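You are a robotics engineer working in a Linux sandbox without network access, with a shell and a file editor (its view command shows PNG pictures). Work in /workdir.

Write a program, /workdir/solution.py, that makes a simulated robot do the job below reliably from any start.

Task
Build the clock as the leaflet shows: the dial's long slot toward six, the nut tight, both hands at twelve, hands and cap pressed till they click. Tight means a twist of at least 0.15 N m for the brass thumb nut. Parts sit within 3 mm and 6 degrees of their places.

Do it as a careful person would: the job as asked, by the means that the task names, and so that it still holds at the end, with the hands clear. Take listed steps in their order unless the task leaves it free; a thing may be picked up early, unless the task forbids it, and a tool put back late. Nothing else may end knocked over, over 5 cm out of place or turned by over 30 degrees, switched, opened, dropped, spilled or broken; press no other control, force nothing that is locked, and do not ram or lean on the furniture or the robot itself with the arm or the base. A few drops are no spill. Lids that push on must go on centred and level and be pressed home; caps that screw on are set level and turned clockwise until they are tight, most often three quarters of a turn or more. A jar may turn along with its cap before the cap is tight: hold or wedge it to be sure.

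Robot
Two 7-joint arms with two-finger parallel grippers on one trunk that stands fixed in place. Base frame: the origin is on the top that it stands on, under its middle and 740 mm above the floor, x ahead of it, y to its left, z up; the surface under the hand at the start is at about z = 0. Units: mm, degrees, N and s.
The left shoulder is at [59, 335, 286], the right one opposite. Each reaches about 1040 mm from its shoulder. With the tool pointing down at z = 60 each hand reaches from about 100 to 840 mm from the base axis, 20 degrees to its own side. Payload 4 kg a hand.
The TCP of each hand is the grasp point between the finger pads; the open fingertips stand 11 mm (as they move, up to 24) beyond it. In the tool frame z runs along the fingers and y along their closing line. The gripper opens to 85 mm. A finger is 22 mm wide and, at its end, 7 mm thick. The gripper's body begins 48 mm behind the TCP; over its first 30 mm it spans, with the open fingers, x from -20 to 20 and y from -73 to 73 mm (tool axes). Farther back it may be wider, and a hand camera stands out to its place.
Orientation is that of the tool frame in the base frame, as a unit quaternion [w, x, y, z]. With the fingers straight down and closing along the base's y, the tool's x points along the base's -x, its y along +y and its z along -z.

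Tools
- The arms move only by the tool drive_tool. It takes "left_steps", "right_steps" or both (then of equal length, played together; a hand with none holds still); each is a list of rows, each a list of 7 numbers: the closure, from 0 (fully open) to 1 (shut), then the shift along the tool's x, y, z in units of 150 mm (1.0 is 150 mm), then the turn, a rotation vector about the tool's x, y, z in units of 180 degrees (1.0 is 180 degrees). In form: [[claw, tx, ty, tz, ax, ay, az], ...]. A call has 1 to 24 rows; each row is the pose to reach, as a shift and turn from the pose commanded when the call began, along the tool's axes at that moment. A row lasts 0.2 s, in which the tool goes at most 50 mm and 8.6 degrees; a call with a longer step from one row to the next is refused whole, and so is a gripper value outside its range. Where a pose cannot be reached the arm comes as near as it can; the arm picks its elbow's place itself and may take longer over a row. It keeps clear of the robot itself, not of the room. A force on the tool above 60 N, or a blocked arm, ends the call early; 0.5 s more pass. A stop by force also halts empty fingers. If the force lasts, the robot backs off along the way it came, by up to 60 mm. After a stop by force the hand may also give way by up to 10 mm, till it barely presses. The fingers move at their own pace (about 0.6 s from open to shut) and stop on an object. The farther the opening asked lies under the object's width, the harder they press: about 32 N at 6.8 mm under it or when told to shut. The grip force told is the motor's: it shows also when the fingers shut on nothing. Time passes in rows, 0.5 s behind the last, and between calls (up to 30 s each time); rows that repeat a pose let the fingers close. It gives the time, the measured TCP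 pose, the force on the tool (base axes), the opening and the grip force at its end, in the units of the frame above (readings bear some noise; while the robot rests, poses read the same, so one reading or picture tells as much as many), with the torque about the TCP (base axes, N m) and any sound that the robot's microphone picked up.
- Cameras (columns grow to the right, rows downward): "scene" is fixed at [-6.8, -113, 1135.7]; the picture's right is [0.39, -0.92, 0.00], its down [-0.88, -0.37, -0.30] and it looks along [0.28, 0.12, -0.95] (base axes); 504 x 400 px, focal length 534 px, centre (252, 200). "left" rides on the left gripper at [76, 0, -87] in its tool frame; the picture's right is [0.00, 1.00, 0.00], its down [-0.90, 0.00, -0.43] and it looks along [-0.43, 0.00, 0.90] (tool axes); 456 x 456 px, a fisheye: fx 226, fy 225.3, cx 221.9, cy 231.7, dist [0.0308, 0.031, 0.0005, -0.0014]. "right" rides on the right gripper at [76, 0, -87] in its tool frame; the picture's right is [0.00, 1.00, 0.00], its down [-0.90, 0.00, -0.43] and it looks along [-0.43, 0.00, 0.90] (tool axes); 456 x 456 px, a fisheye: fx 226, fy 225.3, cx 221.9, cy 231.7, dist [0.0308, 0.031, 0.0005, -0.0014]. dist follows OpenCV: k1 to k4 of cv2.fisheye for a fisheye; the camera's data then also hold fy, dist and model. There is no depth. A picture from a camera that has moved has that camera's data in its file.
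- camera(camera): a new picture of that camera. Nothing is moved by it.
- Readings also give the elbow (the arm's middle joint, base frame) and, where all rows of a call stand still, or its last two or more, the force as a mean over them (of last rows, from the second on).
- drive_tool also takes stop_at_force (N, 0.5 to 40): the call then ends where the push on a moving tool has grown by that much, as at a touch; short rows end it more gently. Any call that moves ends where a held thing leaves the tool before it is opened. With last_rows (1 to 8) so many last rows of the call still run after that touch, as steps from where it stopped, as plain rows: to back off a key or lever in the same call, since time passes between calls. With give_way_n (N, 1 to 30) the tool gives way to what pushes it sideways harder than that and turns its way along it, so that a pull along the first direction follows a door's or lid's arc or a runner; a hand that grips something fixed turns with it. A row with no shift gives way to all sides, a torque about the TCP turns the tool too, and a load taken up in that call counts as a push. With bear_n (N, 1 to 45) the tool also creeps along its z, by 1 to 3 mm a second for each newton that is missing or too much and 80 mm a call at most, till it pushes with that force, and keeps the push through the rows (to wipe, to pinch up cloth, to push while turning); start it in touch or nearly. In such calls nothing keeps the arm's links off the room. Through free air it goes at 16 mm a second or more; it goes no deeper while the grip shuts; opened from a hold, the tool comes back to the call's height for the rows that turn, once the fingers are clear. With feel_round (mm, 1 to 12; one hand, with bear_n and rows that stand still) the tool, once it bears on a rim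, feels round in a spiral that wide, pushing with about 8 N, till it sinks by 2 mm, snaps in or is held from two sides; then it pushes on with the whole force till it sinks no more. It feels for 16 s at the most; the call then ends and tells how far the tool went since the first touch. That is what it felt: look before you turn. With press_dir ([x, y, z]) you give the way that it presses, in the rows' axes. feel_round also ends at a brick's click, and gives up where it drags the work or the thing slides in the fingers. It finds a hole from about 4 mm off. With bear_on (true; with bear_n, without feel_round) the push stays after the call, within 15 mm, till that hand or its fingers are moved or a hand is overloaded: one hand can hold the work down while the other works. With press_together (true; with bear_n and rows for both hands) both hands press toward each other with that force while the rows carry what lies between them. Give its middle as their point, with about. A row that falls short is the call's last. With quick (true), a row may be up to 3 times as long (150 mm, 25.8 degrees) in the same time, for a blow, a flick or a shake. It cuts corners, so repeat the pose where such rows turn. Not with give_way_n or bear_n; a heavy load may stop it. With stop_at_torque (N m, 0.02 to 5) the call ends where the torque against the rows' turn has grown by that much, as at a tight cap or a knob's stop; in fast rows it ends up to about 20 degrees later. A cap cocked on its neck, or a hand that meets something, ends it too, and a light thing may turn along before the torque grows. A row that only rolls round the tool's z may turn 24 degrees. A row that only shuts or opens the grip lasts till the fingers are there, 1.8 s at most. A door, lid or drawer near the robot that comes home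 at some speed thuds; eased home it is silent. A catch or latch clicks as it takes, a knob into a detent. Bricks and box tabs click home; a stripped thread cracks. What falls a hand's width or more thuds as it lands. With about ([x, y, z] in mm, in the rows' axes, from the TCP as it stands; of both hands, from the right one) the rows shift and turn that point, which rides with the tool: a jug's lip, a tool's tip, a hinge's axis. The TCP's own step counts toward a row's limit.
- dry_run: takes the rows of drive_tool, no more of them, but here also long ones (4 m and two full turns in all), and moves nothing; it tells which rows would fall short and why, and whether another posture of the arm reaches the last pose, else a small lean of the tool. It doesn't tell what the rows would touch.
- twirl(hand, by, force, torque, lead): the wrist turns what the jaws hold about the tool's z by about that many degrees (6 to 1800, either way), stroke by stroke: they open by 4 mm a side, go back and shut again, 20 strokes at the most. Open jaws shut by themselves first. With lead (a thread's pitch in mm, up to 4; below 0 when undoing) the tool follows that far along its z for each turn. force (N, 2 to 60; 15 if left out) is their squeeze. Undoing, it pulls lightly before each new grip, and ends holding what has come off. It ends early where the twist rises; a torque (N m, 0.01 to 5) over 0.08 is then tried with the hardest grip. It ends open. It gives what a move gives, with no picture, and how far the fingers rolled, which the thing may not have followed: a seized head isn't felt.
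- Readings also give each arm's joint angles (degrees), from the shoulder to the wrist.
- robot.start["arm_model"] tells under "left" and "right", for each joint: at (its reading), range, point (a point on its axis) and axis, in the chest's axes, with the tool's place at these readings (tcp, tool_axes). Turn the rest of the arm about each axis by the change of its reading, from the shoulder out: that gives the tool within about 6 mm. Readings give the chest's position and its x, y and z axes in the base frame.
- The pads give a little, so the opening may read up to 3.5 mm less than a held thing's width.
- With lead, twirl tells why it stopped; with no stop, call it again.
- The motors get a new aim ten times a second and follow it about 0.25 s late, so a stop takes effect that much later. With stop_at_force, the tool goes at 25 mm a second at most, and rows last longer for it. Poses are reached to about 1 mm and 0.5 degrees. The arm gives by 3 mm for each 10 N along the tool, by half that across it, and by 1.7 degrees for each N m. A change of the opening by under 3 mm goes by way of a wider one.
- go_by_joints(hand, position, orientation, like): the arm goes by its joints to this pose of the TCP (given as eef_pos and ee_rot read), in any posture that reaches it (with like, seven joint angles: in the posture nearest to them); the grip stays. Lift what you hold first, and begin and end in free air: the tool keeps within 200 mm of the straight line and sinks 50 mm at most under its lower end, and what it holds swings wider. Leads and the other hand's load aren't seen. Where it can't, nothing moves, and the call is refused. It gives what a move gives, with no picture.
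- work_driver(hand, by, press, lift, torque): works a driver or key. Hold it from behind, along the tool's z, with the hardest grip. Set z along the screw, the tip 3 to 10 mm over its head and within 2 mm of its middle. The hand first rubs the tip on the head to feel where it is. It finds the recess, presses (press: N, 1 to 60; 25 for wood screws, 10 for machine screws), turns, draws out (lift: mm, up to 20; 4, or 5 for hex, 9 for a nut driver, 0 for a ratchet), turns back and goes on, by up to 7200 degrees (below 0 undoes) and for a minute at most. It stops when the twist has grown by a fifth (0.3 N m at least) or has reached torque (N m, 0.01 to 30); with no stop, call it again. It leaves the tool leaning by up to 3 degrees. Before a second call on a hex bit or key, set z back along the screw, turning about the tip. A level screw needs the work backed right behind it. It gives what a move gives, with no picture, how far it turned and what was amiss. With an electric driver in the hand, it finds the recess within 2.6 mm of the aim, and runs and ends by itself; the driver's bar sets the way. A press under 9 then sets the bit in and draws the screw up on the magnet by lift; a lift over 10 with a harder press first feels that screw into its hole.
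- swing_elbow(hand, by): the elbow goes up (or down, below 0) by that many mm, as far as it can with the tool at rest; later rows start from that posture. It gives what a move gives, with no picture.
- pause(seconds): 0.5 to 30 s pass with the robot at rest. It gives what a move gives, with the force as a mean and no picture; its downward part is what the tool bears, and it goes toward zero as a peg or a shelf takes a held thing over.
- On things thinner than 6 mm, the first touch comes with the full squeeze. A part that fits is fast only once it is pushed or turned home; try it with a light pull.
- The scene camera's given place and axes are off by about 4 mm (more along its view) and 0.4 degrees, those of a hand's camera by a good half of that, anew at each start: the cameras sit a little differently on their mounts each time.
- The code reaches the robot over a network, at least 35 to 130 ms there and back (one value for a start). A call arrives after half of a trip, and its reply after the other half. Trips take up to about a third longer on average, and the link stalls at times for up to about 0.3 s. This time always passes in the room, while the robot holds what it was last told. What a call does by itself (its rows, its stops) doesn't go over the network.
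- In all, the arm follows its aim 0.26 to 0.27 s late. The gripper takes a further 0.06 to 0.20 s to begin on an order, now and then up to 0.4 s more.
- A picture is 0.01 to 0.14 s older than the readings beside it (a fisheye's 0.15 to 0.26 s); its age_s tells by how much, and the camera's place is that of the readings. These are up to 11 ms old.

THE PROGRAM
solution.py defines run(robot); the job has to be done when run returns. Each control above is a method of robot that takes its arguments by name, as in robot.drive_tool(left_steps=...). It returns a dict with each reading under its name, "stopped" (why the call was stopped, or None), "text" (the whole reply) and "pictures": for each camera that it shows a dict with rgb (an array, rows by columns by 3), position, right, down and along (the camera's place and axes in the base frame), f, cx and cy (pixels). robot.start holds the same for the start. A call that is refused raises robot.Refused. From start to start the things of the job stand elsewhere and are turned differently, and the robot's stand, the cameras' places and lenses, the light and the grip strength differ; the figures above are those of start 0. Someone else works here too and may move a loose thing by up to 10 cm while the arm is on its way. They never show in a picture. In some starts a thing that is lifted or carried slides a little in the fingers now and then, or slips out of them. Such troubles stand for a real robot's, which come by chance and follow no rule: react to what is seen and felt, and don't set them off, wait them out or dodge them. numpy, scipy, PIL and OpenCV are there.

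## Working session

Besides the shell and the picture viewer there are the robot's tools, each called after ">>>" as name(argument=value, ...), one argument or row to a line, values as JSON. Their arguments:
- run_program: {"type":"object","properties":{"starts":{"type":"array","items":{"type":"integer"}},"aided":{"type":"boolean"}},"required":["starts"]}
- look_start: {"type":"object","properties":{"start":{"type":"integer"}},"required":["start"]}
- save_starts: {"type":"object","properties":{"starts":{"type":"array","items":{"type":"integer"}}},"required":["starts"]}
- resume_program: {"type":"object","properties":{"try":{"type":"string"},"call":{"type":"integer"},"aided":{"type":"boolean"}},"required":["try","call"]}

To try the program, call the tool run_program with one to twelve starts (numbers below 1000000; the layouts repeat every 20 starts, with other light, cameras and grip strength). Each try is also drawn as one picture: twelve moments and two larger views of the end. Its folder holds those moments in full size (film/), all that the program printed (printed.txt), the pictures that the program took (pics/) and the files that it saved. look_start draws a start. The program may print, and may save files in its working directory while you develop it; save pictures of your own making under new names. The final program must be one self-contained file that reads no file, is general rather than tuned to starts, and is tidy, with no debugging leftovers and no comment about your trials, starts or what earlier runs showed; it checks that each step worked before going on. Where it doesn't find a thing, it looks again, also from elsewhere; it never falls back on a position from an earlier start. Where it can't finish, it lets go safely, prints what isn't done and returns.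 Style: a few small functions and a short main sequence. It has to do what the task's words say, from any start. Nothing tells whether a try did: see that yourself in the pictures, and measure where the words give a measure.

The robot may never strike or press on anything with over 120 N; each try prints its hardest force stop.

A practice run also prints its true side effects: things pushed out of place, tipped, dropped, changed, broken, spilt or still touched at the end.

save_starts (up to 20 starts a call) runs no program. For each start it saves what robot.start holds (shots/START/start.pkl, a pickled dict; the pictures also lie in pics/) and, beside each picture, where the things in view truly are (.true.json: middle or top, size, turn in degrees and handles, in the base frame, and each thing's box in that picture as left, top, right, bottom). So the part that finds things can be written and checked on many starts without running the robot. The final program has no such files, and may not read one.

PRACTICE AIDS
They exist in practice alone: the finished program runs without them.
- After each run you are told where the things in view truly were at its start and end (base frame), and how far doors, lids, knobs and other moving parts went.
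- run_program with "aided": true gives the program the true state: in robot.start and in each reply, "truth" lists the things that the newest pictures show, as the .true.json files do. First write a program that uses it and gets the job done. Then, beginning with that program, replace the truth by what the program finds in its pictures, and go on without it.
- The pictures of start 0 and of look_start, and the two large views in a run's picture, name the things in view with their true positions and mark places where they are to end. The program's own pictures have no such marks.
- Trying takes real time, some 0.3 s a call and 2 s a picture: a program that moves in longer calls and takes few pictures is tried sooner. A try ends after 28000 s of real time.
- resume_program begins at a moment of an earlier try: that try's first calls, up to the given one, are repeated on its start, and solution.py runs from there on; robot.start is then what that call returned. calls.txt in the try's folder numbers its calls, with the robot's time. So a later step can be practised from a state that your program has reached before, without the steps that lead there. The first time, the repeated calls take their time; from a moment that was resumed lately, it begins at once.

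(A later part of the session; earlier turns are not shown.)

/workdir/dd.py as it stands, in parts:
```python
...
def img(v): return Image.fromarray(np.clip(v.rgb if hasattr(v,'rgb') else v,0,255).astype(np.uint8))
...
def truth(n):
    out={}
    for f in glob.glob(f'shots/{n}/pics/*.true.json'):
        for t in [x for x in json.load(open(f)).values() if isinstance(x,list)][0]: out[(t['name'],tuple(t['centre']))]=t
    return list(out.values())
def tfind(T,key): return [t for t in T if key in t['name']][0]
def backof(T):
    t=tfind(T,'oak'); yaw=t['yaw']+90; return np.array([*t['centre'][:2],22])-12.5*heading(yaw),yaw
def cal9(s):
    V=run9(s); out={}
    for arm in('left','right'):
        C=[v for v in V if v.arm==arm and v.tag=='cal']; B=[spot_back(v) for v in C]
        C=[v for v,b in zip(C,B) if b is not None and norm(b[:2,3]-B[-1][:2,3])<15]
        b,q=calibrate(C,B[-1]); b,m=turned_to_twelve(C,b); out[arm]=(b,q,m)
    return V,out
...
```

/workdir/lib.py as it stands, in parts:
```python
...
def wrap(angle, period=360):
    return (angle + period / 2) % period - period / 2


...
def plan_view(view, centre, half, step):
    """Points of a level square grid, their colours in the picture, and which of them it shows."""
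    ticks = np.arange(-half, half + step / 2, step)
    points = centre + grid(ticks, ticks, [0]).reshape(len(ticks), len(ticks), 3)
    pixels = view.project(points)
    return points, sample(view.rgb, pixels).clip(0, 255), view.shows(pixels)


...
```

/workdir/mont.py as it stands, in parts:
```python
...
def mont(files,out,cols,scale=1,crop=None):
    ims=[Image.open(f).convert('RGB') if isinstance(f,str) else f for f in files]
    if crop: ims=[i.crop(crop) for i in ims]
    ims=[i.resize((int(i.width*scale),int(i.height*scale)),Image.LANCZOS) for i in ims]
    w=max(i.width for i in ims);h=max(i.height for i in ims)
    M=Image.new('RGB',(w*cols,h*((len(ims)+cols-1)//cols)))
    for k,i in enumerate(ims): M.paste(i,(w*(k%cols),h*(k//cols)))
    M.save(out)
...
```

View /workdir/start0/pics/000_scene.png

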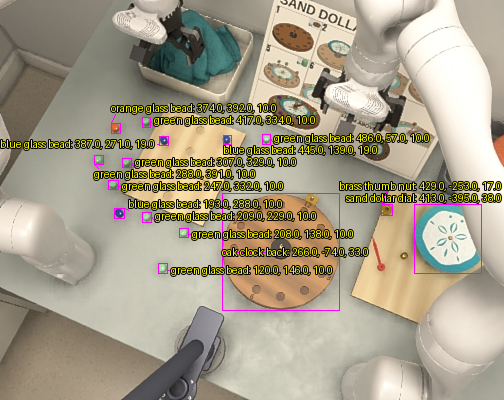

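```bash
cd /workdir; cat t/tp.py; cat t/collect.py; cat parts_px.py; ls data/* | head -80; ls runs | tail -30; cat mont.py
```

```text
import sys,time; sys.path.insert(0,'.')
from dd import *
import lib
o=[];o2=[]
for s in (0,6,8,15,17,18):
    V,c=cal9(s); print(s,[(b[:2,3],bearing(b[:3,0]).round(1),round(q,2),round(m,2)) for b,q,m in c.values()])
    G={}
    for v in V:
        if v.tag in KINDS: G.setdefault((v.tag,tuple(v.target)),[]).append(v)
    for (tag,t),vs in G.items():
        k=KINDS[tag]; lib.DEBUG.clear(); t0=time.time(); at,sc=measure(k,vs,np.array(t))
        print('  ',tag,len(vs),np.array(t).round(),None if at is None else (apply(at,k.middle).round(1).tolist(),round(float(tilt_of(at))),round(sc,2)),[tuple(float(x) for x in d) for d in lib.DEBUG])
        if k.has_blade: o2+=[showfit(v,k,at,70,2,t) for v in vs[-1:]]
        else: o+=[showfit(vs[-1],k,at,24,3,t)]
mont(o,'v/a.png',10); mont(o2,'v/b.png',6)
import json
PX={'477,261': ((131, 142), (100, 179), (327, 117), (73, 71)), '420,186': ((218, 309), (73, 238), (330, 233), (87, 105)), '496,221': ((188, 179), (134, 173), (237, 174), (110, 140)), '367,83': ((212, 179), (126, 180), (222, 324), (93, 136)), '465,282': ((166, 173), (75, 313), (300, 212), (95, 123)), '428,335': ((175, 216), (83, 298), (216, 185), (115, 143)), '429,164': ((126, 179), (80, 149), (282, 243), (62, 37)), '374,-36': ((91, 286), (55, 152), (259, 175), (89, 33)), '518,165': ((143, 226), (115, 193), (309, 192), (112, 88)), '441,130': ((156, 148), (57, 222), (198, 189), (115, 103)), '421,436': ((132, 221), (110, 309), (241, 291), (103, 57)), '450,306': ((247, 218), (154, 224), (334, 139), (105, 34)), '437,324': ((253, 194), (113, 166), (309, 120), (63, 95)), '445,115': ((88, 275), (58, 141), (247, 180), (100, 25)), '489,332': ((147,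 184), (102, 263), (235, 342), (88, 46)), '376,-20': ((121, 319), (123, 253), (272, 184), (65, 94)), '405,218': ((175, 270), (62, 127), (234, 250), (52, 80)), '448,103': ((194, 177), (123, 268), (273, 270), (118, 46)), '411,206': ((105, 194), (6, 264), (259, 271), (87, 94))}
def run(robot):
    sh={'reply':robot.start}; L=Arm(robot,'left',sh); R=Arm(robot,'right',sh)
    T=robot.start['truth']; log=[]
    b=np.array([t for t in T if 'oak' in t['name']][0]['centre']); b[2]=22
    d=np.array([t for t in T if 'dial' in t['name']][0]['centre'])
    S=ROBOT_SOLIDS+[solid(b,22,radius=127),solid(b,70,radius=20),solid(d,41,radius=77),solid((d[0]+105+500,0),130,(500,2000)),solid((d[0]+240+500,0),320,(500,2000)),solid((0,0),25,(2000,2000))]
    def look(A,tag,*a,**k):
        try: v=look_at(A,*a,**k)
        except Trouble as e: print(tag,e); return
        log.append([tag,A.name,v.given[:3,3].tolist(),np.array(a[0]).tolist(),A.tool.tolist()])
    key=str(round(robot.start['left_eef_pos'][0]))+','+str(round(robot.start['left_eef_pos'][1]))
    parts={n:np.array([d[0]+100-v*1.2,d[1]+230-u*1.2,10]) for n,(u,v) in zip(('cap','minute','hour','nut'),PX[key])}
    for A,B in ((L,R),(R,L)):
        park(B,S)
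        for p in ([(380,330),(170,470),(130,130),(380,30)] if A is L else [(170,-150),(380,-300),(350,-570),(130,-560)]):
            look(A,'over',np.array([*p,0.]),(50,0,220),S)
        for yaw,at in ((0,(76,0,130)),(60,(40,0,110)),(120,(76,0,80)),(180,(76,0,150)),(240,(40,0,110)),(300,(76,0,80))):
            look(A,'cal',b,at,S,yaw)
        A.open(32)
        if A is L:
            beads=sorted([t for t in T if 'bead' in t['name']],key=lambda t:(-t['tilt'],'green' in t['name']))
            todo=[(t['name'].split()[0],np.array(t['centre'])) for t in beads[:4]+beads[-2:]]
        else: todo=list(parts.items())
        for n,p in todo:
            for at in ((76,0,55),(0,0,60)): look(A,n,p,at,S)
        A.open(85)
    for at in ((76,0,100),(30,0,90)): look(R,'dial',d,at,S)
    json.dump(log,open('log.json','w'))
    if key=='477,261':
        g=R.tool
        for k in range(12):
            step=[0.3,0.3,0.3,-.3,-.3,-.3,.1,.1,.1,1,-1,0][k]
            R.drive([[0,step/150,0,0,0,0,0]]); m=inverse(g)@R.tool; print(step,m[:3,3].round(2),turn_of(m).round(2))
import json,glob,numpy as np
# pixel coords in survey montage tile: cap, minute hub, hour hub, nut
PX={0:((131,142),(100,179),(327,117),(73,71)),1:((218,309),(73,238),(330,233),(87,105)),2:((188,179),(134,173),(237,174),(110,140)),3:((212,179),(126,180),(222,324),(93,136)),4:((166,173),(75,313),(300,212),(95,123)),
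5:((175,216),(83,298),(216,185),(115,143)),6:((126,179),(80,149),(282,243),(62,37)),7:((91,286),(55,152),(259,175),(89,33)),8:((143,226),(115,193),(309,192),(112,88)),9:((156,148),(57,222),(198,189),(115,103)),
10:((132,221),(110,309),(241,291),(103,57)),11:((247,218),(154,224),(334,139),(105,34)),12:((253,194),(113,166),(309,120),(63,95)),13:((88,275),(58,141),(247,180),(100,25)),14:((147,184),(102,263),(235,342),(88,46)),
15:((121,319),(123,253),(272,184),(65,94)),16:((175,270),(62,127),(234,250),(52,80)),17:((194,177),(123,268),(273,270),(118,46)),18:((131,199),(91,173),(271,231),(94,101)),19:((105,194),(6,264),(259,271),(87,94))}
def truth(s): return list({(t['name'],tuple(t['centre'])):t for g in glob.glob(f'shots/{s}/pics/*.true.json') for t in json.load(open(g))['things']}.values())
def approx(s):
    d=[t for t in truth(s) if 'dial' in t['name']][0]['centre']
    return {n:np.array([d[0]-130+230-v*1.2,d[1]+230-u*1.2,10]) for n,(u,v) in zip(('cap','minute','hour','nut'),PX[s])}
def survey(s): return sorted(glob.glob(f'runs/00{6+s//10}_start{s}/pics/*.png'))
data/mounts0.pkl

data/009_start0:
calls.txt
film
film.png
log.json
pics
printed.txt
solution.py

data/009_start15:
calls.txt
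film
film.png
log.json
pics
printed.txt
solution.py

data/009_start17:
calls.txt
film
film.png
log.json
pics
printed.txt
solution.py

data/009_start18:
calls.txt
film
film.png
log.json
pics
printed.txt
solution.py

data/009_start6:
calls.txt
film
film.png
log.json
pics
printed.txt
solution.py

data/009_start8:
calls.txt
film
film.png
log.json
pics
printed.txt
solution.py

data/x:
197_left.json
197_left.png
284_right.json
284_right.png
288_right.json
288_right.png
290_right.json
290_right.png
295_right.json
295_right.png
317_right.json
317_right.png
322_left.json
322_left.png
327_left.json
327_left.png
331_left.json
331_left.png
347_left.json
347_left.png
350_left.json
350_left.png
007_start15
007_start16
007_start17
007_start18
007_start19
008_start0
008_start15
008_start18
009_start0
009_start15
009_start17
009_start18
009_start6
009_start8
010_start0
011_start0
012_start0
013_start0
014_start0
015_start0
016_start0
017_start0
018_start0
019_start0
020_start0
021_start0
022_start0
023_start0
024_start0
025_start0
import sys
from PIL import Image
def mont(files,out,cols,scale=1,crop=None):
    ims=[Image.open(f).convert('RGB') if isinstance(f,str) else f for f in files]
    if crop: ims=[i.crop(crop) for i in ims]
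    ims=[i.resize((int(i.width*scale),int(i.height*scale)),Image.LANCZOS) for i in ims]
    w=max(i.width for i in ims);h=max(i.height for i in ims)
    M=Image.new('RGB',(w*cols,h*((len(ims)+cols-1)//cols)))
    for k,i in enumerate(ims): M.paste(i,(w*(k%cols),h*(k//cols)))
    M.save(out)
if __name__=='__main__':
    mont(sys.argv[4:],sys.argv[1],int(sys.argv[2]),float(sys.argv[3]))
```

View /workdir/v/b.png

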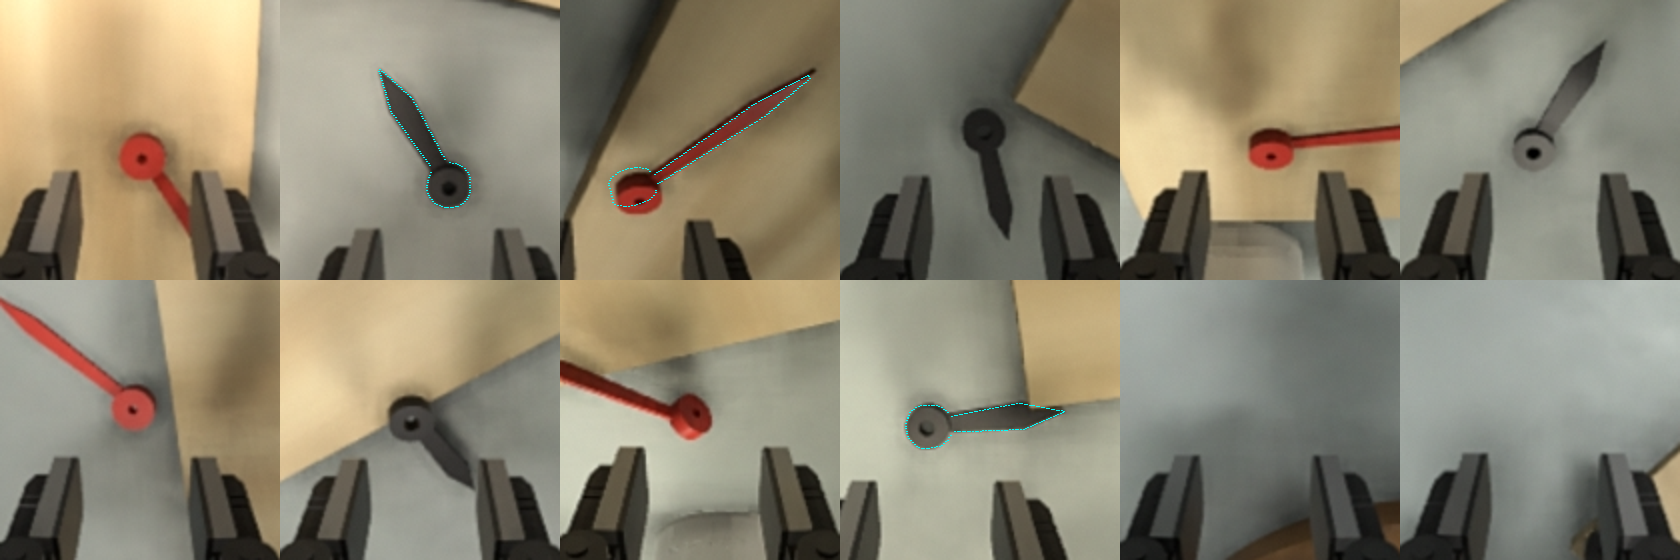

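View /workdir/v/a.png

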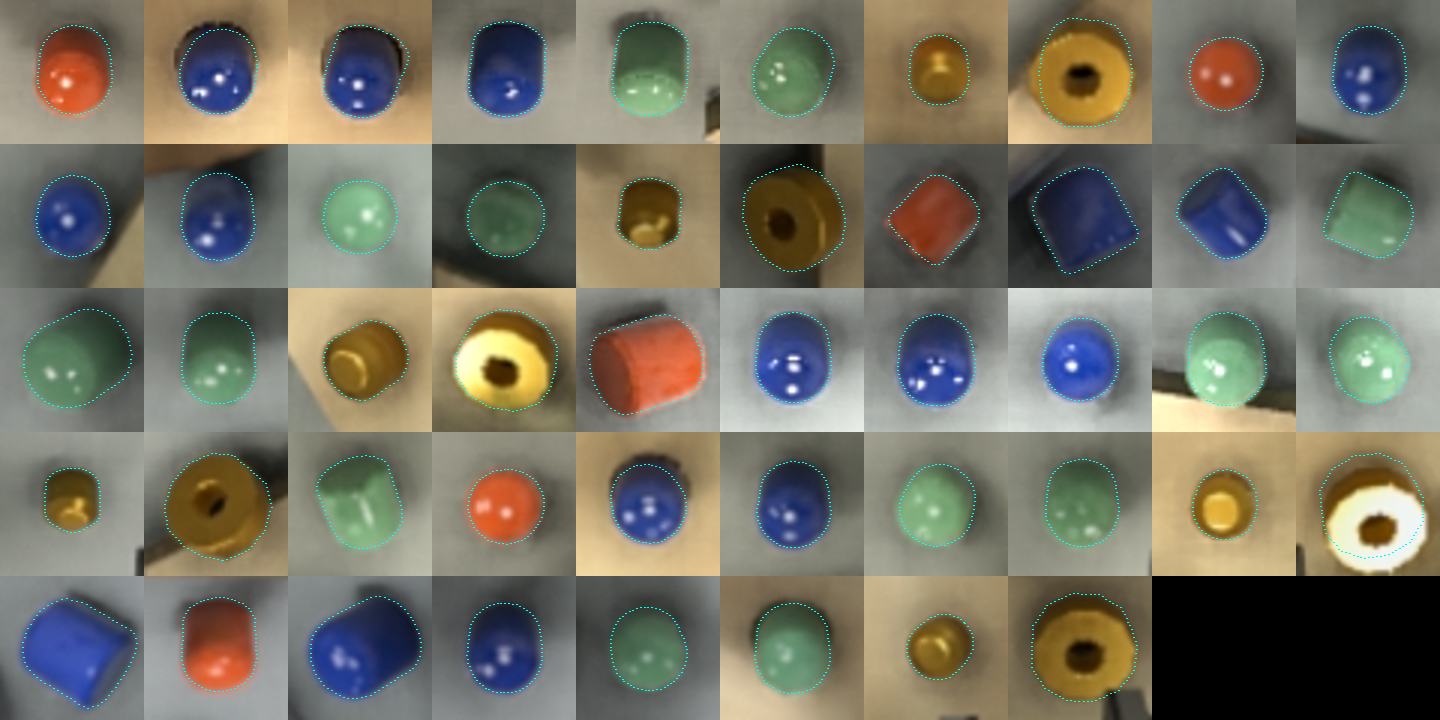

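```bash
cd /workdir; python3 mont.py v/c.png 4 0.9 data/x/*.png; cat t/e9.py; cat t/e8.py; cat t/e3.py; cat t/e1.py
```

```text
def press(R,n,limit,off,step=1):
    for j in range(n):
        R.line(shifted(R.aim,-step*Z),1); t=R.tool; r=R.shared['reply']
        print('    foot',round(t[2,3]-tip_reach(16)-off,1),t[:2,3],R.read('contact_force'),r.get('heard',''),r['stopped'] or '')
        if R.read('contact_force')[2]>limit or r.get('heard'): break
def run(robot):
    L,R=A=setup(robot); mounts0(L,R); empty=[1,2,4,5,7,8,10,11]
    back=level(255.4,-69.6,-12); b=back[:3,3]
    S=ROBOT_SOLIDS+[solid(b,40,radius=127),solid(b,70,radius=20),solid((1020,0),75,(500,2000))]
    R.open(28); R.line(shifted(R.aim,50*Z),20); tr(R,'hour')
    park(R,S); R=L; back=level(256.3,-69.3,-12)
    look_at(R,np.array([330,-300,12]),(40,0,90),S); R.call('pause',seconds=.5)
    T=[t for t in R.shared['reply']['truth'] if 'minute' in t['name'] or 'cap' in t['name']]; print(T)
    for name in('minute','cap'):
        t=[t for t in T if name in t['name']]
        if name=='minute': hub=np.array([329,-266,12])-((t[0]['size'][1] if t else 85)/2-7.5)*heading(34); off=1
        else: hub=np.array([345,-321,12]); off=2
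        R.open(32); G=[aimed(pointing(34+180*f),hub+off*Z,(0,0,tip_reach(16))) for f in (0,1)]
        f=go(R,[[shifted(g,50*Z),g] for g in G],[5,0],S); g=G[f]; R.look(); R.line(g,15); R.open(0); say('grip',R); print(f)
        R.line(shifted(g,70*Z),20); R.look()
        def over(z): return aimed(pointing(-12+180*f),back[:3,3]+(z+off)*Z,(0,0,tip_reach(16)))
        go(R,[[over(90),over(50)]],0,S); R.line(over(71),15)
        back,q=fit_back([R.look()],back,empty); print(back[:2,3],bearing(back[:3,0]),q)
        R.line(over(69)); tr(R,name); say('over',R)
        press(R,18,14,off); R.look(); R.open(28); R.line(shifted(R.aim,40*Z),20); R.look(); R.call('pause',seconds=.5); tr(R,name); tr(R,'hand')
def press(R,n,limit,step=1):
    for j in range(n):
        R.line(shifted(R.aim,-step*Z),1); t=R.tool; r=R.shared['reply']
        print('    foot',round(t[2,3]-tip_reach(16)-1,1),t[:2,3],R.read('contact_force'),{k:v for k,v in r.items() if 'sound' in k or 'hear' in k},r['stopped'] or '')
        if R.read('contact_force')[2]>limit: break
    text(R)
def run(robot):
    L,R=A=setup(robot); mounts0(L,R); empty=[1,2,4,5,7,8,10,11]
    back=level(255.4,-69.6,-12); b=back[:3,3]
    S=ROBOT_SOLIDS+[solid(b,40,radius=127),solid(b,70,radius=20),solid((1020,0),75,(500,2000))]
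    f=1; R.claw=1
    def over(z): return aimed(pointing(-12+180*f),back[:3,3]+(z+1)*Z,(0,0,tip_reach(16)))
    go(R,[[over(90),over(50)]],0,S); R.line(over(71),15)
    back,q=fit_back([R.look()],back,empty); print(back[:2,3],bearing(back[:3,0]),q)
    R.line(over(71)); tr(R,'hour'); say('over',R)
    R.line(over(58),2,stop_at_force=4); say('d',R)
    press(R,18,25); R.look(); R.call('pause',seconds=.5); tr(R,'hour'); print([t for t in R.shared['reply']['truth'] if 'minute' in t['name'] or 'cap' in t['name']])
def run(robot):
    L,R=A=setup(robot)
    for a in A: a.claw=1-66/85
    for k,dz in enumerate([1.5,1.5]):
        move({a:shifted(a.aim,-dz*Z) for a in A},3); say(k,*A)
        if L.read('contact_force')[2]+R.read('contact_force')[2]>4: break
    for a in A: a.claw=0
    drive({a:[[0,0,0,0,0,0,0]] for a in A}); say('open',*A)
    u=heading(125)
    move({a:shifted(a.aim,a.side*u*10) for a in A},3); say('part',*A)
    move({a:shifted(a.aim,a.side*u*20+80*Z) for a in A},20); 
    S=ROBOT_SOLIDS+[solid((253,-73),70,radius=127)]
    park(L,S)
    n=np.array([429,-253,12.]); b=np.array([253.5,-73.6,0])
    R.open(40)
    att=pointing(0)
    g=aimed(att,n+1.5*Z,(0,0,tip_reach(24)))
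    go(R,[[shifted(g,50*Z),g]],0,S); tr(R,'dial')
    R.line(g,15); R.open(0); say('grip',R); print(R.read('finger_force'))
    R.line(shifted(g,60*Z),20); R.look()
    h=aimed(att,b+(72+1.5)*Z,(0,0,tip_reach(24)))
    R.line(h,30); R.look(); R.call('pause',seconds=.5); tr(R,'nut'); say('over',R)
    R.line(shifted(h,-35*Z),2,stop_at_force=3); say('down',R); R.look(); R.call('pause',seconds=.5); tr(R,'nut');text(R)
np.set_printoptions(precision=1,suppress=True,linewidth=160)
def both(arms,goals,pace=30,**o):
    n=max(len(a.rows(g,pace)) for a,g in zip(arms,goals))
    assert n<=24
    return arms[0].call('drive_tool',**{f'{a.name}_steps':np.array(a.rows(g,pace,n)).tolist() for a,g in zip(arms,goals)},**o)
def say(tag,*arms):
    r=arms[0].shared['reply']
    print(tag,r['stopped'],*[(a.tool[:3,3].round(1).tolist(),a.read('contact_force').tolist()) for a in arms])
def cradle(c,b,lean,gap=0,width=66):
    att=pointing(b,lean,b)
    touch=c+heading(b)*(np.sqrt(75**2-(width/2)**2)+gap)
    return aimed(att,touch,(11,0,tip_reach(width)-7))
def run(robot):
    sh={'reply':robot.start}; L=Arm(robot,'left',sh); R=Arm(robot,'right',sh); A=(L,R)
    b=np.array([253.5,-73.1,22]); d=np.array([413,-395,36.])
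    S=ROBOT_SOLIDS+[solid(b,22,radius=127),solid(b,70,radius=20),solid(d,41,radius=77),solid((d[0]+105+500,0),70,(500,2000)),solid((0,0),12,(2000,2000))]
    bs=(125,305)
    for a,bb in zip(A[::-1],bs[::-1]):
        a.open(66)
        route=[shifted(cradle(d,bb,15,9),60*Z),cradle(d,bb,15,9),cradle(b+60*Z,bb,15),cradle(b+20*Z,bb,15)]
        j,c=posture_costs(a,np.array([route])); print(a.name,c.min(),j[0,c.argmin()])
        go(a,[route],0,S)
    say('above',*A)
    both(A,[cradle(d,bb,15,9) for bb in bs],15); say('down',*A)
    both(A,[cradle(d,bb,15,1) for bb in bs],4); say('in',*A)
    for k in range(6):
        both(A,[cradle(d,bb,15,-.7*k) for bb in bs],4); say('in',*A)
        if abs(L.read('contact_force')[1]-R.read('contact_force')[1])>8: break
    g=-.7*k
    both(A,[cradle(d+15*Z,bb,15,g) for bb in bs],4); say('up',*A)
    L.look();R.look()
    both(A,[cradle(d+50*Z,bb,15,g) for bb in bs],10); say('up',*A)
    both(A,[cradle(b+64*Z,bb,15,g) for bb in bs],20); say('over',*A)
    both(A,[cradle(b+50*Z,bb,15,g) for bb in bs],20); say('over',*A)
    L.look();R.look();robot.camera(camera='scene')
```

View /workdir/v/c.png

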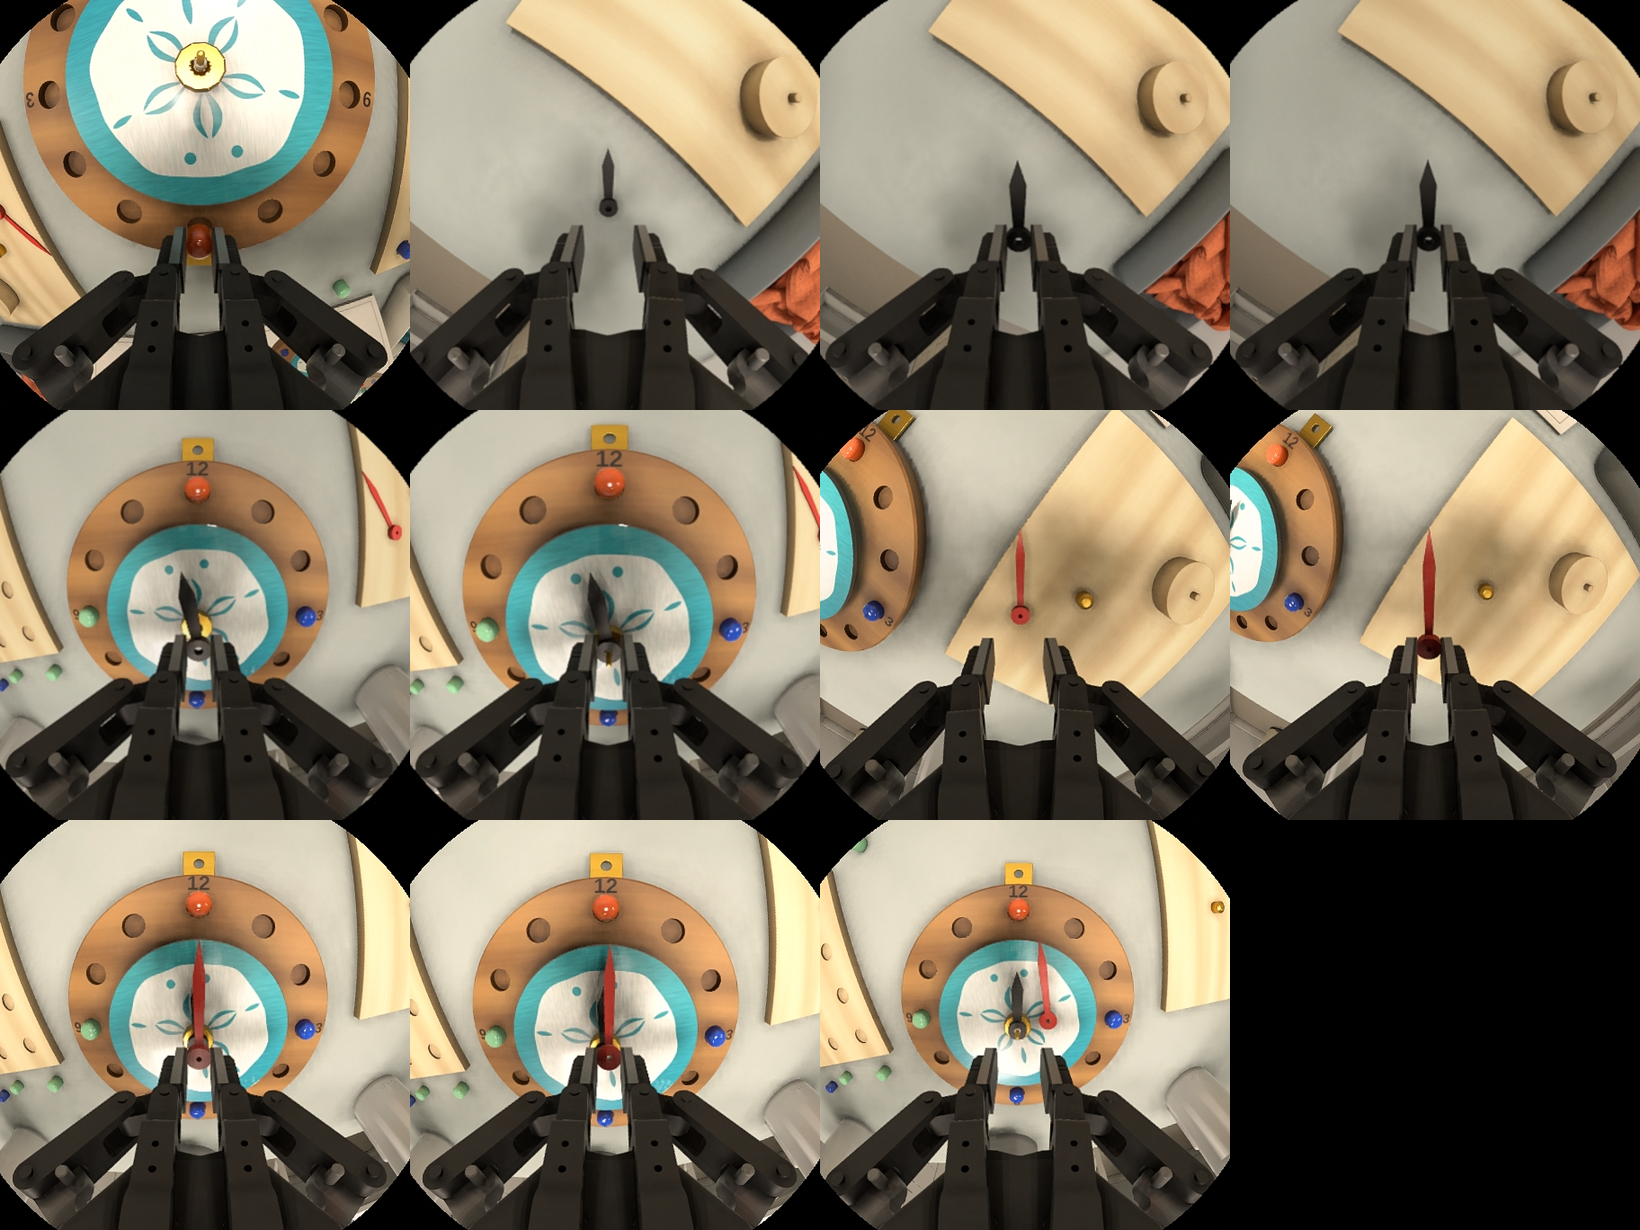

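```bash
cd /workdir; python3 - <<'E'
from dd import *
seen=set()
for n in range(20):
    T=truth(n)
    for t in T:
        if t['name'] not in seen: seen.add(t['name']); print(t)
for n in range(20):
    T=truth(n); b,y=backof(T); d=tfind(T,'dial')
    B=np.array([t['centre'] for t in T if 'bead' in t['name']])
    print(n,b[:2].round(),round(wrap(y)),'dial',d['centre'],d['yaw'],'beads',len(B),B[:,0].min(),B[:,0].max(),B[:,1].min(),B[:,1].max(),sorted(set(B[:,2])))
V,c=cal9(0)
D=[v for v in V if v.tag=='dial']
o=[]
for v in D:
    p,rgb,sh=plan_view(v,np.array([413,-395,40.]),80,0.25); o.append(img(rgb))
mont(o,'v/a.png',2)
E
grep -i -h "minute\|'cap\|hour" runs/025_start0/printed.txt | head -8 | cut -c1-600
```

```text
{'name': 'oak clock back', 'centre': [266.0, -74.0, 33.0], 'size': [250.0, 275.0, 67.0], 'yaw': -98.0, 'tilt': 0, 'foot_top_z': [0.0, 67.0], 'box': [-53, -35, 117, 172]}
{'name': 'orange glass bead', 'centre': [374.0, 392.0, 10.0], 'size': [18.0, 18.0, 19.0], 'yaw': -69.0, 'tilt': 0, 'foot_top_z': [0.0, 19.0], 'box': [302, 110, 319, 123]}
{'name': 'green glass bead', 'centre': [417.0, 334.0, 10.0], 'size': [18.0, 18.0, 19.0], 'yaw': 152.0, 'tilt': 0, 'foot_top_z': [0.0, 19.0], 'box': [264, 136, 278, 149]}
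{'name': 'blue glass bead', 'centre': [445.0, 139.0, 19.0], 'size': [18.0, 18.0, 19.0], 'yaw': -90.0, 'tilt': 0, 'foot_top_z': [9.0, 28.0], 'box': [131, 157, 146, 171]}
{'name': 'sand dollar dial', 'centre': [413.0, -395.0, 38.0], 'size': [150.0, 150.0, 4.0], 'yaw': -90.0, 'tilt': 0, 'foot_top_z': [36.0, 40.0], 'box': [-57, 166, -45, 210]}
{'name': 'brass thumb nut', 'centre': [429.0, -253.0, 17.0], 'size': [24.0, 24.0, 9.0], 'yaw': 113.0, 'tilt': 0, 'foot_top_z': [12.0, 21.0], 'box': [-32, 169, -20, 184]}
{'name': 'short hour hand', 'centre': [363.0, -539.0, 3.0], 'size': [16.0, 58.0, 6.0], 'yaw': 39.0, 'tilt': 0, 'foot_top_z': [0.0, 7.0]}
0 [254. -72.] -8 dial [413.0, -395.0, 38.0] -90.0 beads 12 120.0 486.0 57.0 392.0 [np.float64(10.0), np.float64(19.0)]
1 [ 352. -130.] 0 dial [395.0, -438.0, 38.0] -92.0 beads 12 189.0 502.0 22.0 349.0 [np.float64(10.0)]
2 [293. -95.] -175 dial [363.0, -395.0, 38.0] -90.0 beads 12 117.0 406.0 68.0 371.0 [np.float64(9.0), np.float64(10.0)]
3 [ 352. -130.] 0 dial [415.0, -437.0, 38.0] -89.0 beads 12 139.0 493.0 -102.0 309.0 [np.float64(10.0), np.float64(19.0)]
4 [302. -80.] 0 dial [370.0, -376.0, 38.0] -90.0 beads 12 95.0 427.0 -120.0 382.0 [np.float64(9.0), np.float64(10.0)]
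5 [302. -46.] 0 dial [363.0, -345.0, 38.0] -90.0 beads 12 141.0 468.0 73.0 442.0 [np.float64(9.0), np.float64(10.0)]
6 [ 252. -130.] 0 dial [313.0, -445.0, 38.0] -90.0 beads 12 -27.0 396.0 -144.0 298.0 [np.float64(10.0), np.float64(19.0)]
7 [ 352. -180.] 0 dial [413.0, -495.0, 38.0] -90.0 beads 12 183.0 494.0 -169.0 289.0 [np.float64(10.0)]
8 [ 249. -143.] -3 dial [313.0, -445.0, 38.0] -90.0 beads 12 -17.0 406.0 17.0 337.0 [np.float64(9.0), np.float64(10.0)]
9 [ 352. -130.] 0 dial [410.0, -460.0, 38.0] -93.0 beads 12 167.0 482.0 -165.0 345.0 [np.float64(10.0)]
10 [352. -30.] 0 dial [418.0, -337.0, 38.0] -87.0 beads 12 142.0 440.0 -80.0 446.0 [np.float64(9.0), np.float64(10.0)]
11 [352. -80.] 0 dial [408.0, -387.0, 38.0] -88.0 beads 12 119.0 496.0 20.0 392.0 [np.float64(10.0)]
12 [354. -25.] 0 dial [413.0, -345.0, 38.0] -90.0 beads 12 147.0 492.0 -83.0 395.0 [np.float64(10.0), np.float64(19.0)]
13 [ 352. -130.] 0 dial [413.0, -445.0, 38.0] -90.0 beads 12 151.0 491.0 -65.0 287.0 [np.float64(10.0)]
14 [ 352. -130.] 0 dial [414.0, -441.0, 38.0] -90.0 beads 12 127.0 492.0 -81.0 287.0 [np.float64(9.0), np.float64(10.0)]
15 [ 352. -230.] 0 dial [413.0, -545.0, 38.0] -90.0 beads 12 52.0 513.0 -259.0 236.0 [np.float64(9.0), np.float64(10.0)]
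16 [352. -30.] 0 dial [413.0, -345.0, 38.0] -90.0 beads 12 122.0 470.0 55.0 428.0 [np.float64(10.0), np.float64(19.0)]
17 [ 372. -147.] 176 dial [413.0, -445.0, 38.0] -90.0 beads 12 79.0 445.0 8.0 360.0 [np.float64(9.0), np.float64(10.0), np.float64(19.0)]
18 [352. -30.] 0 dial [414.0, -328.0, 38.0] -87.0 beads 12 121.0 512.0 10.0 384.0 [np.float64(9.0), np.float64(10.0), np.float64(19.0)]
19 [ 352. -130.] 0 dial [413.0, -445.0, 38.0] -90.0 beads 12 133.0 488.0 -104.0 320.0 [np.float64(10.0)]
[('short hour hand', [277.0, -73.0, 51.0], -102.0, 0)]
[('short hour hand', [277.0, -73.0, 51.0], -102.0, 0)]
```

View /workdir/v/a.png

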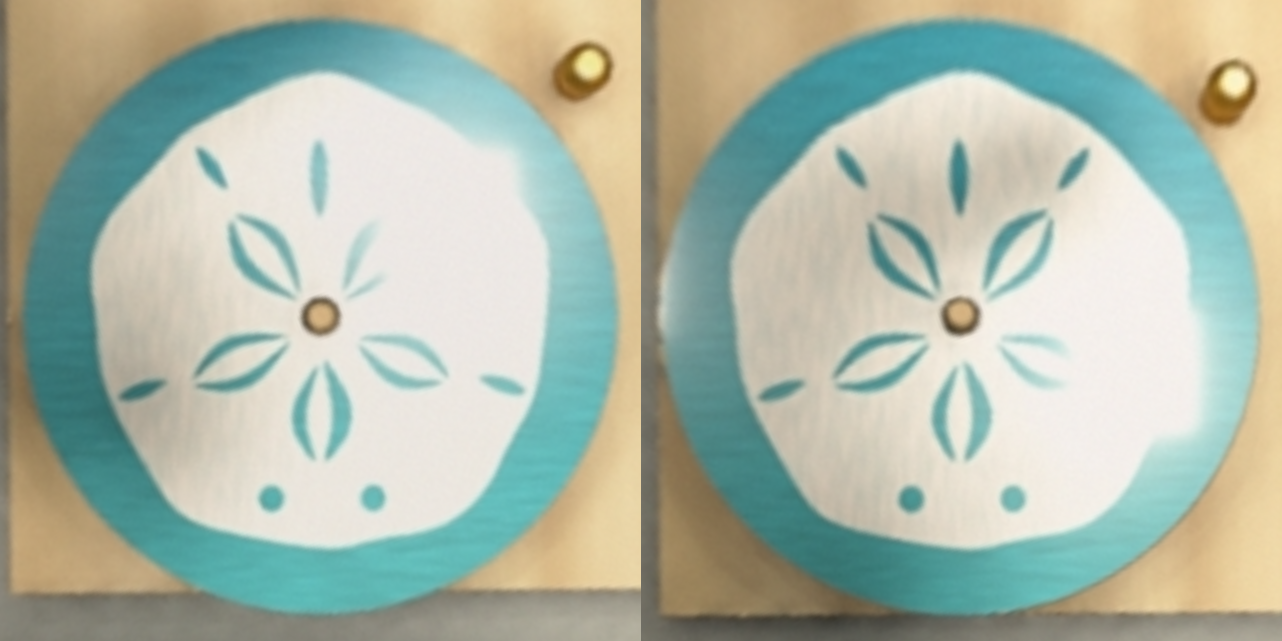

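```bash
cd /workdir; cut -c1-260 runs/023_start0/printed.txt | tail -22; echo; cut -c1-260 runs/024_start0/printed.txt | head -20; echo; cut -c1-200 runs/025_start0/printed.txt | head -50; tail -5 runs/023_start0/calls.txt | cut -c1-200
```

```text
d  [255.7 -69.4  83.2] F[ 0.1  0.  -0.2] w16.0
    foot 56.8 [255.5 -69.3] [-0.6  0.3  0.2] {} 
    foot 56.0 [255.6 -69.3] [-1.1  0.1  0.4] {} 
    foot 54.8 [255.5 -69.3] [-1.2 -0.1 -0.5] {} 
    foot 54.5 [255.6 -69. ] [0.5 1.1 2.8] {} 
    foot 54.5 [255.6 -69. ] [0.4 0.2 3.1] {} 
    foot 52.5 [256.2 -68.7] [0.9 1.3 0.1] {} 
    foot 51.7 [256.3 -68.7] [1.9 1.6 1.4] {} 
    foot 50.6 [256.1 -68.7] [1.9 1.4 0.4] {} 
    foot 49.7 [256.4 -68.9] [0.6 0.9 0. ] {} 
    foot 48.7 [256.  -68.7] [2.6 0.8 2.5] {} 
    foot 48.0 [255.8 -69.1] [ 0.3 -0.8  2.9] {'heard': 'snap'} 
    foot 47.9 [255.8 -69.1] [0.3 0.2 7.3] {} 
    foot 47.9 [255.8 -69.1] [-0.3  0.9  9.1] {} 
    foot 47.9 [255.8 -69.1] [ 0.1 -1.6 11.9] {} 
    foot 47.8 [255.8 -69.1] [-0.6 -0.6 14. ] {} 
    foot 47.6 [255.8 -69.1] [-0.2 -1.4 15.4] {} 
    foot 47.0 [255.7 -69. ] [ 0.8 -1.9 15.4] {} 
    foot 45.9 [255.6 -69.1] [ 0.4 -1.8 18. ] {'heard': 'pop'} 
   TEXT right joints allow a turn about the tool's z of: [180.0, -310.0] | heard: pop
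[('short hour hand', [277.0, -69.0, 51.0], -90.0, 0)]
[]

[('short hour hand', [277.0, -73.0, 51.0], -102.0, 0)]
[]
Traceback (most recent call last):
  File "solution.py", line 644, in run
    f=go(R,[[shifted(g,50*Z),g] for g in G],[5,0],S); g=G[f]; R.look(); R.line(g,15); R.open(0); say('grip',R); print(f)
  File "solution.py", line 432, in go
    raise Trouble(f'the {arm.name} hand cannot get there')
<run_path>.Trouble: the right hand cannot get there

[('short hour hand', [277.0, -73.0, 51.0], -102.0, 0)]
[]
grip  [ 300.1 -286.    37.4] F[0.9 0.7 0.2] w16.3
1
[256.1 -69.3] -12.124945682357827 1.0
[]
over  [256.4 -69.3  94.9] F[-0.4  0.2 -0.2] w16.3
    foot 68.3 [256.3 -69.2] [0.1 0.  0.1]  
    foot 67.4 [256.4 -69. ] [-0.2  0.2  0.6]  
    foot 66.3 [256.5 -69.3] [-0.5  0.3  0.5]  
    foot 66.2 [256.5 -69.3] [-0.1 -0.5  2.4]  
    foot 66.2 [256.5 -69.5] [0.1 0.2 4.6]  
    foot 66.1 [256.7 -69.7] [-0.8  0.6  6. ]  
    foot 65.7 [256.9 -70.1] [-0.2  0.7  7.1]  
    foot 65.7 [256.9 -70.4] [0.4 1.  8.1]  
    foot 65.2 [257.1 -70.6] [1.6 1.  8.9]  
    foot 64.8 [257.6 -70.8] [1.1 0.  8.9]  
    foot 63.5 [258.3 -71.1] [ 1.6  0.4 11.1]  
    foot 63.4 [258.5 -71.3] [ 2.9  0.2 10.8]  
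    foot 63.2 [258.8 -71.6] [ 3.3 -0.2 12.7]  
    foot 63.0 [259.2 -72. ] [ 2.5  1.  14.5]  
[]
[('short hour hand', [277.0, -73.0, 51.0], -102.0, 0)]
Traceback (most recent call last):
  File "solution.py", line 645, in run
    f=go(R,[[shifted(g,50*Z),g] for g in G],[5,0],S); g=G[f]; R.look(); R.line(g,15); R.open(0); say('grip',R); print(f)
  File "solution.py", line 432, in go
    raise Trouble(f'the {arm.name} hand cannot get there')
<run_path>.Trouble: the left hand cannot get there
271 520.1 s drive_tool
272 520.9 s drive_tool
273 521.6 s drive_tool
274 521.7 s camera
275 522.8 s pause
```

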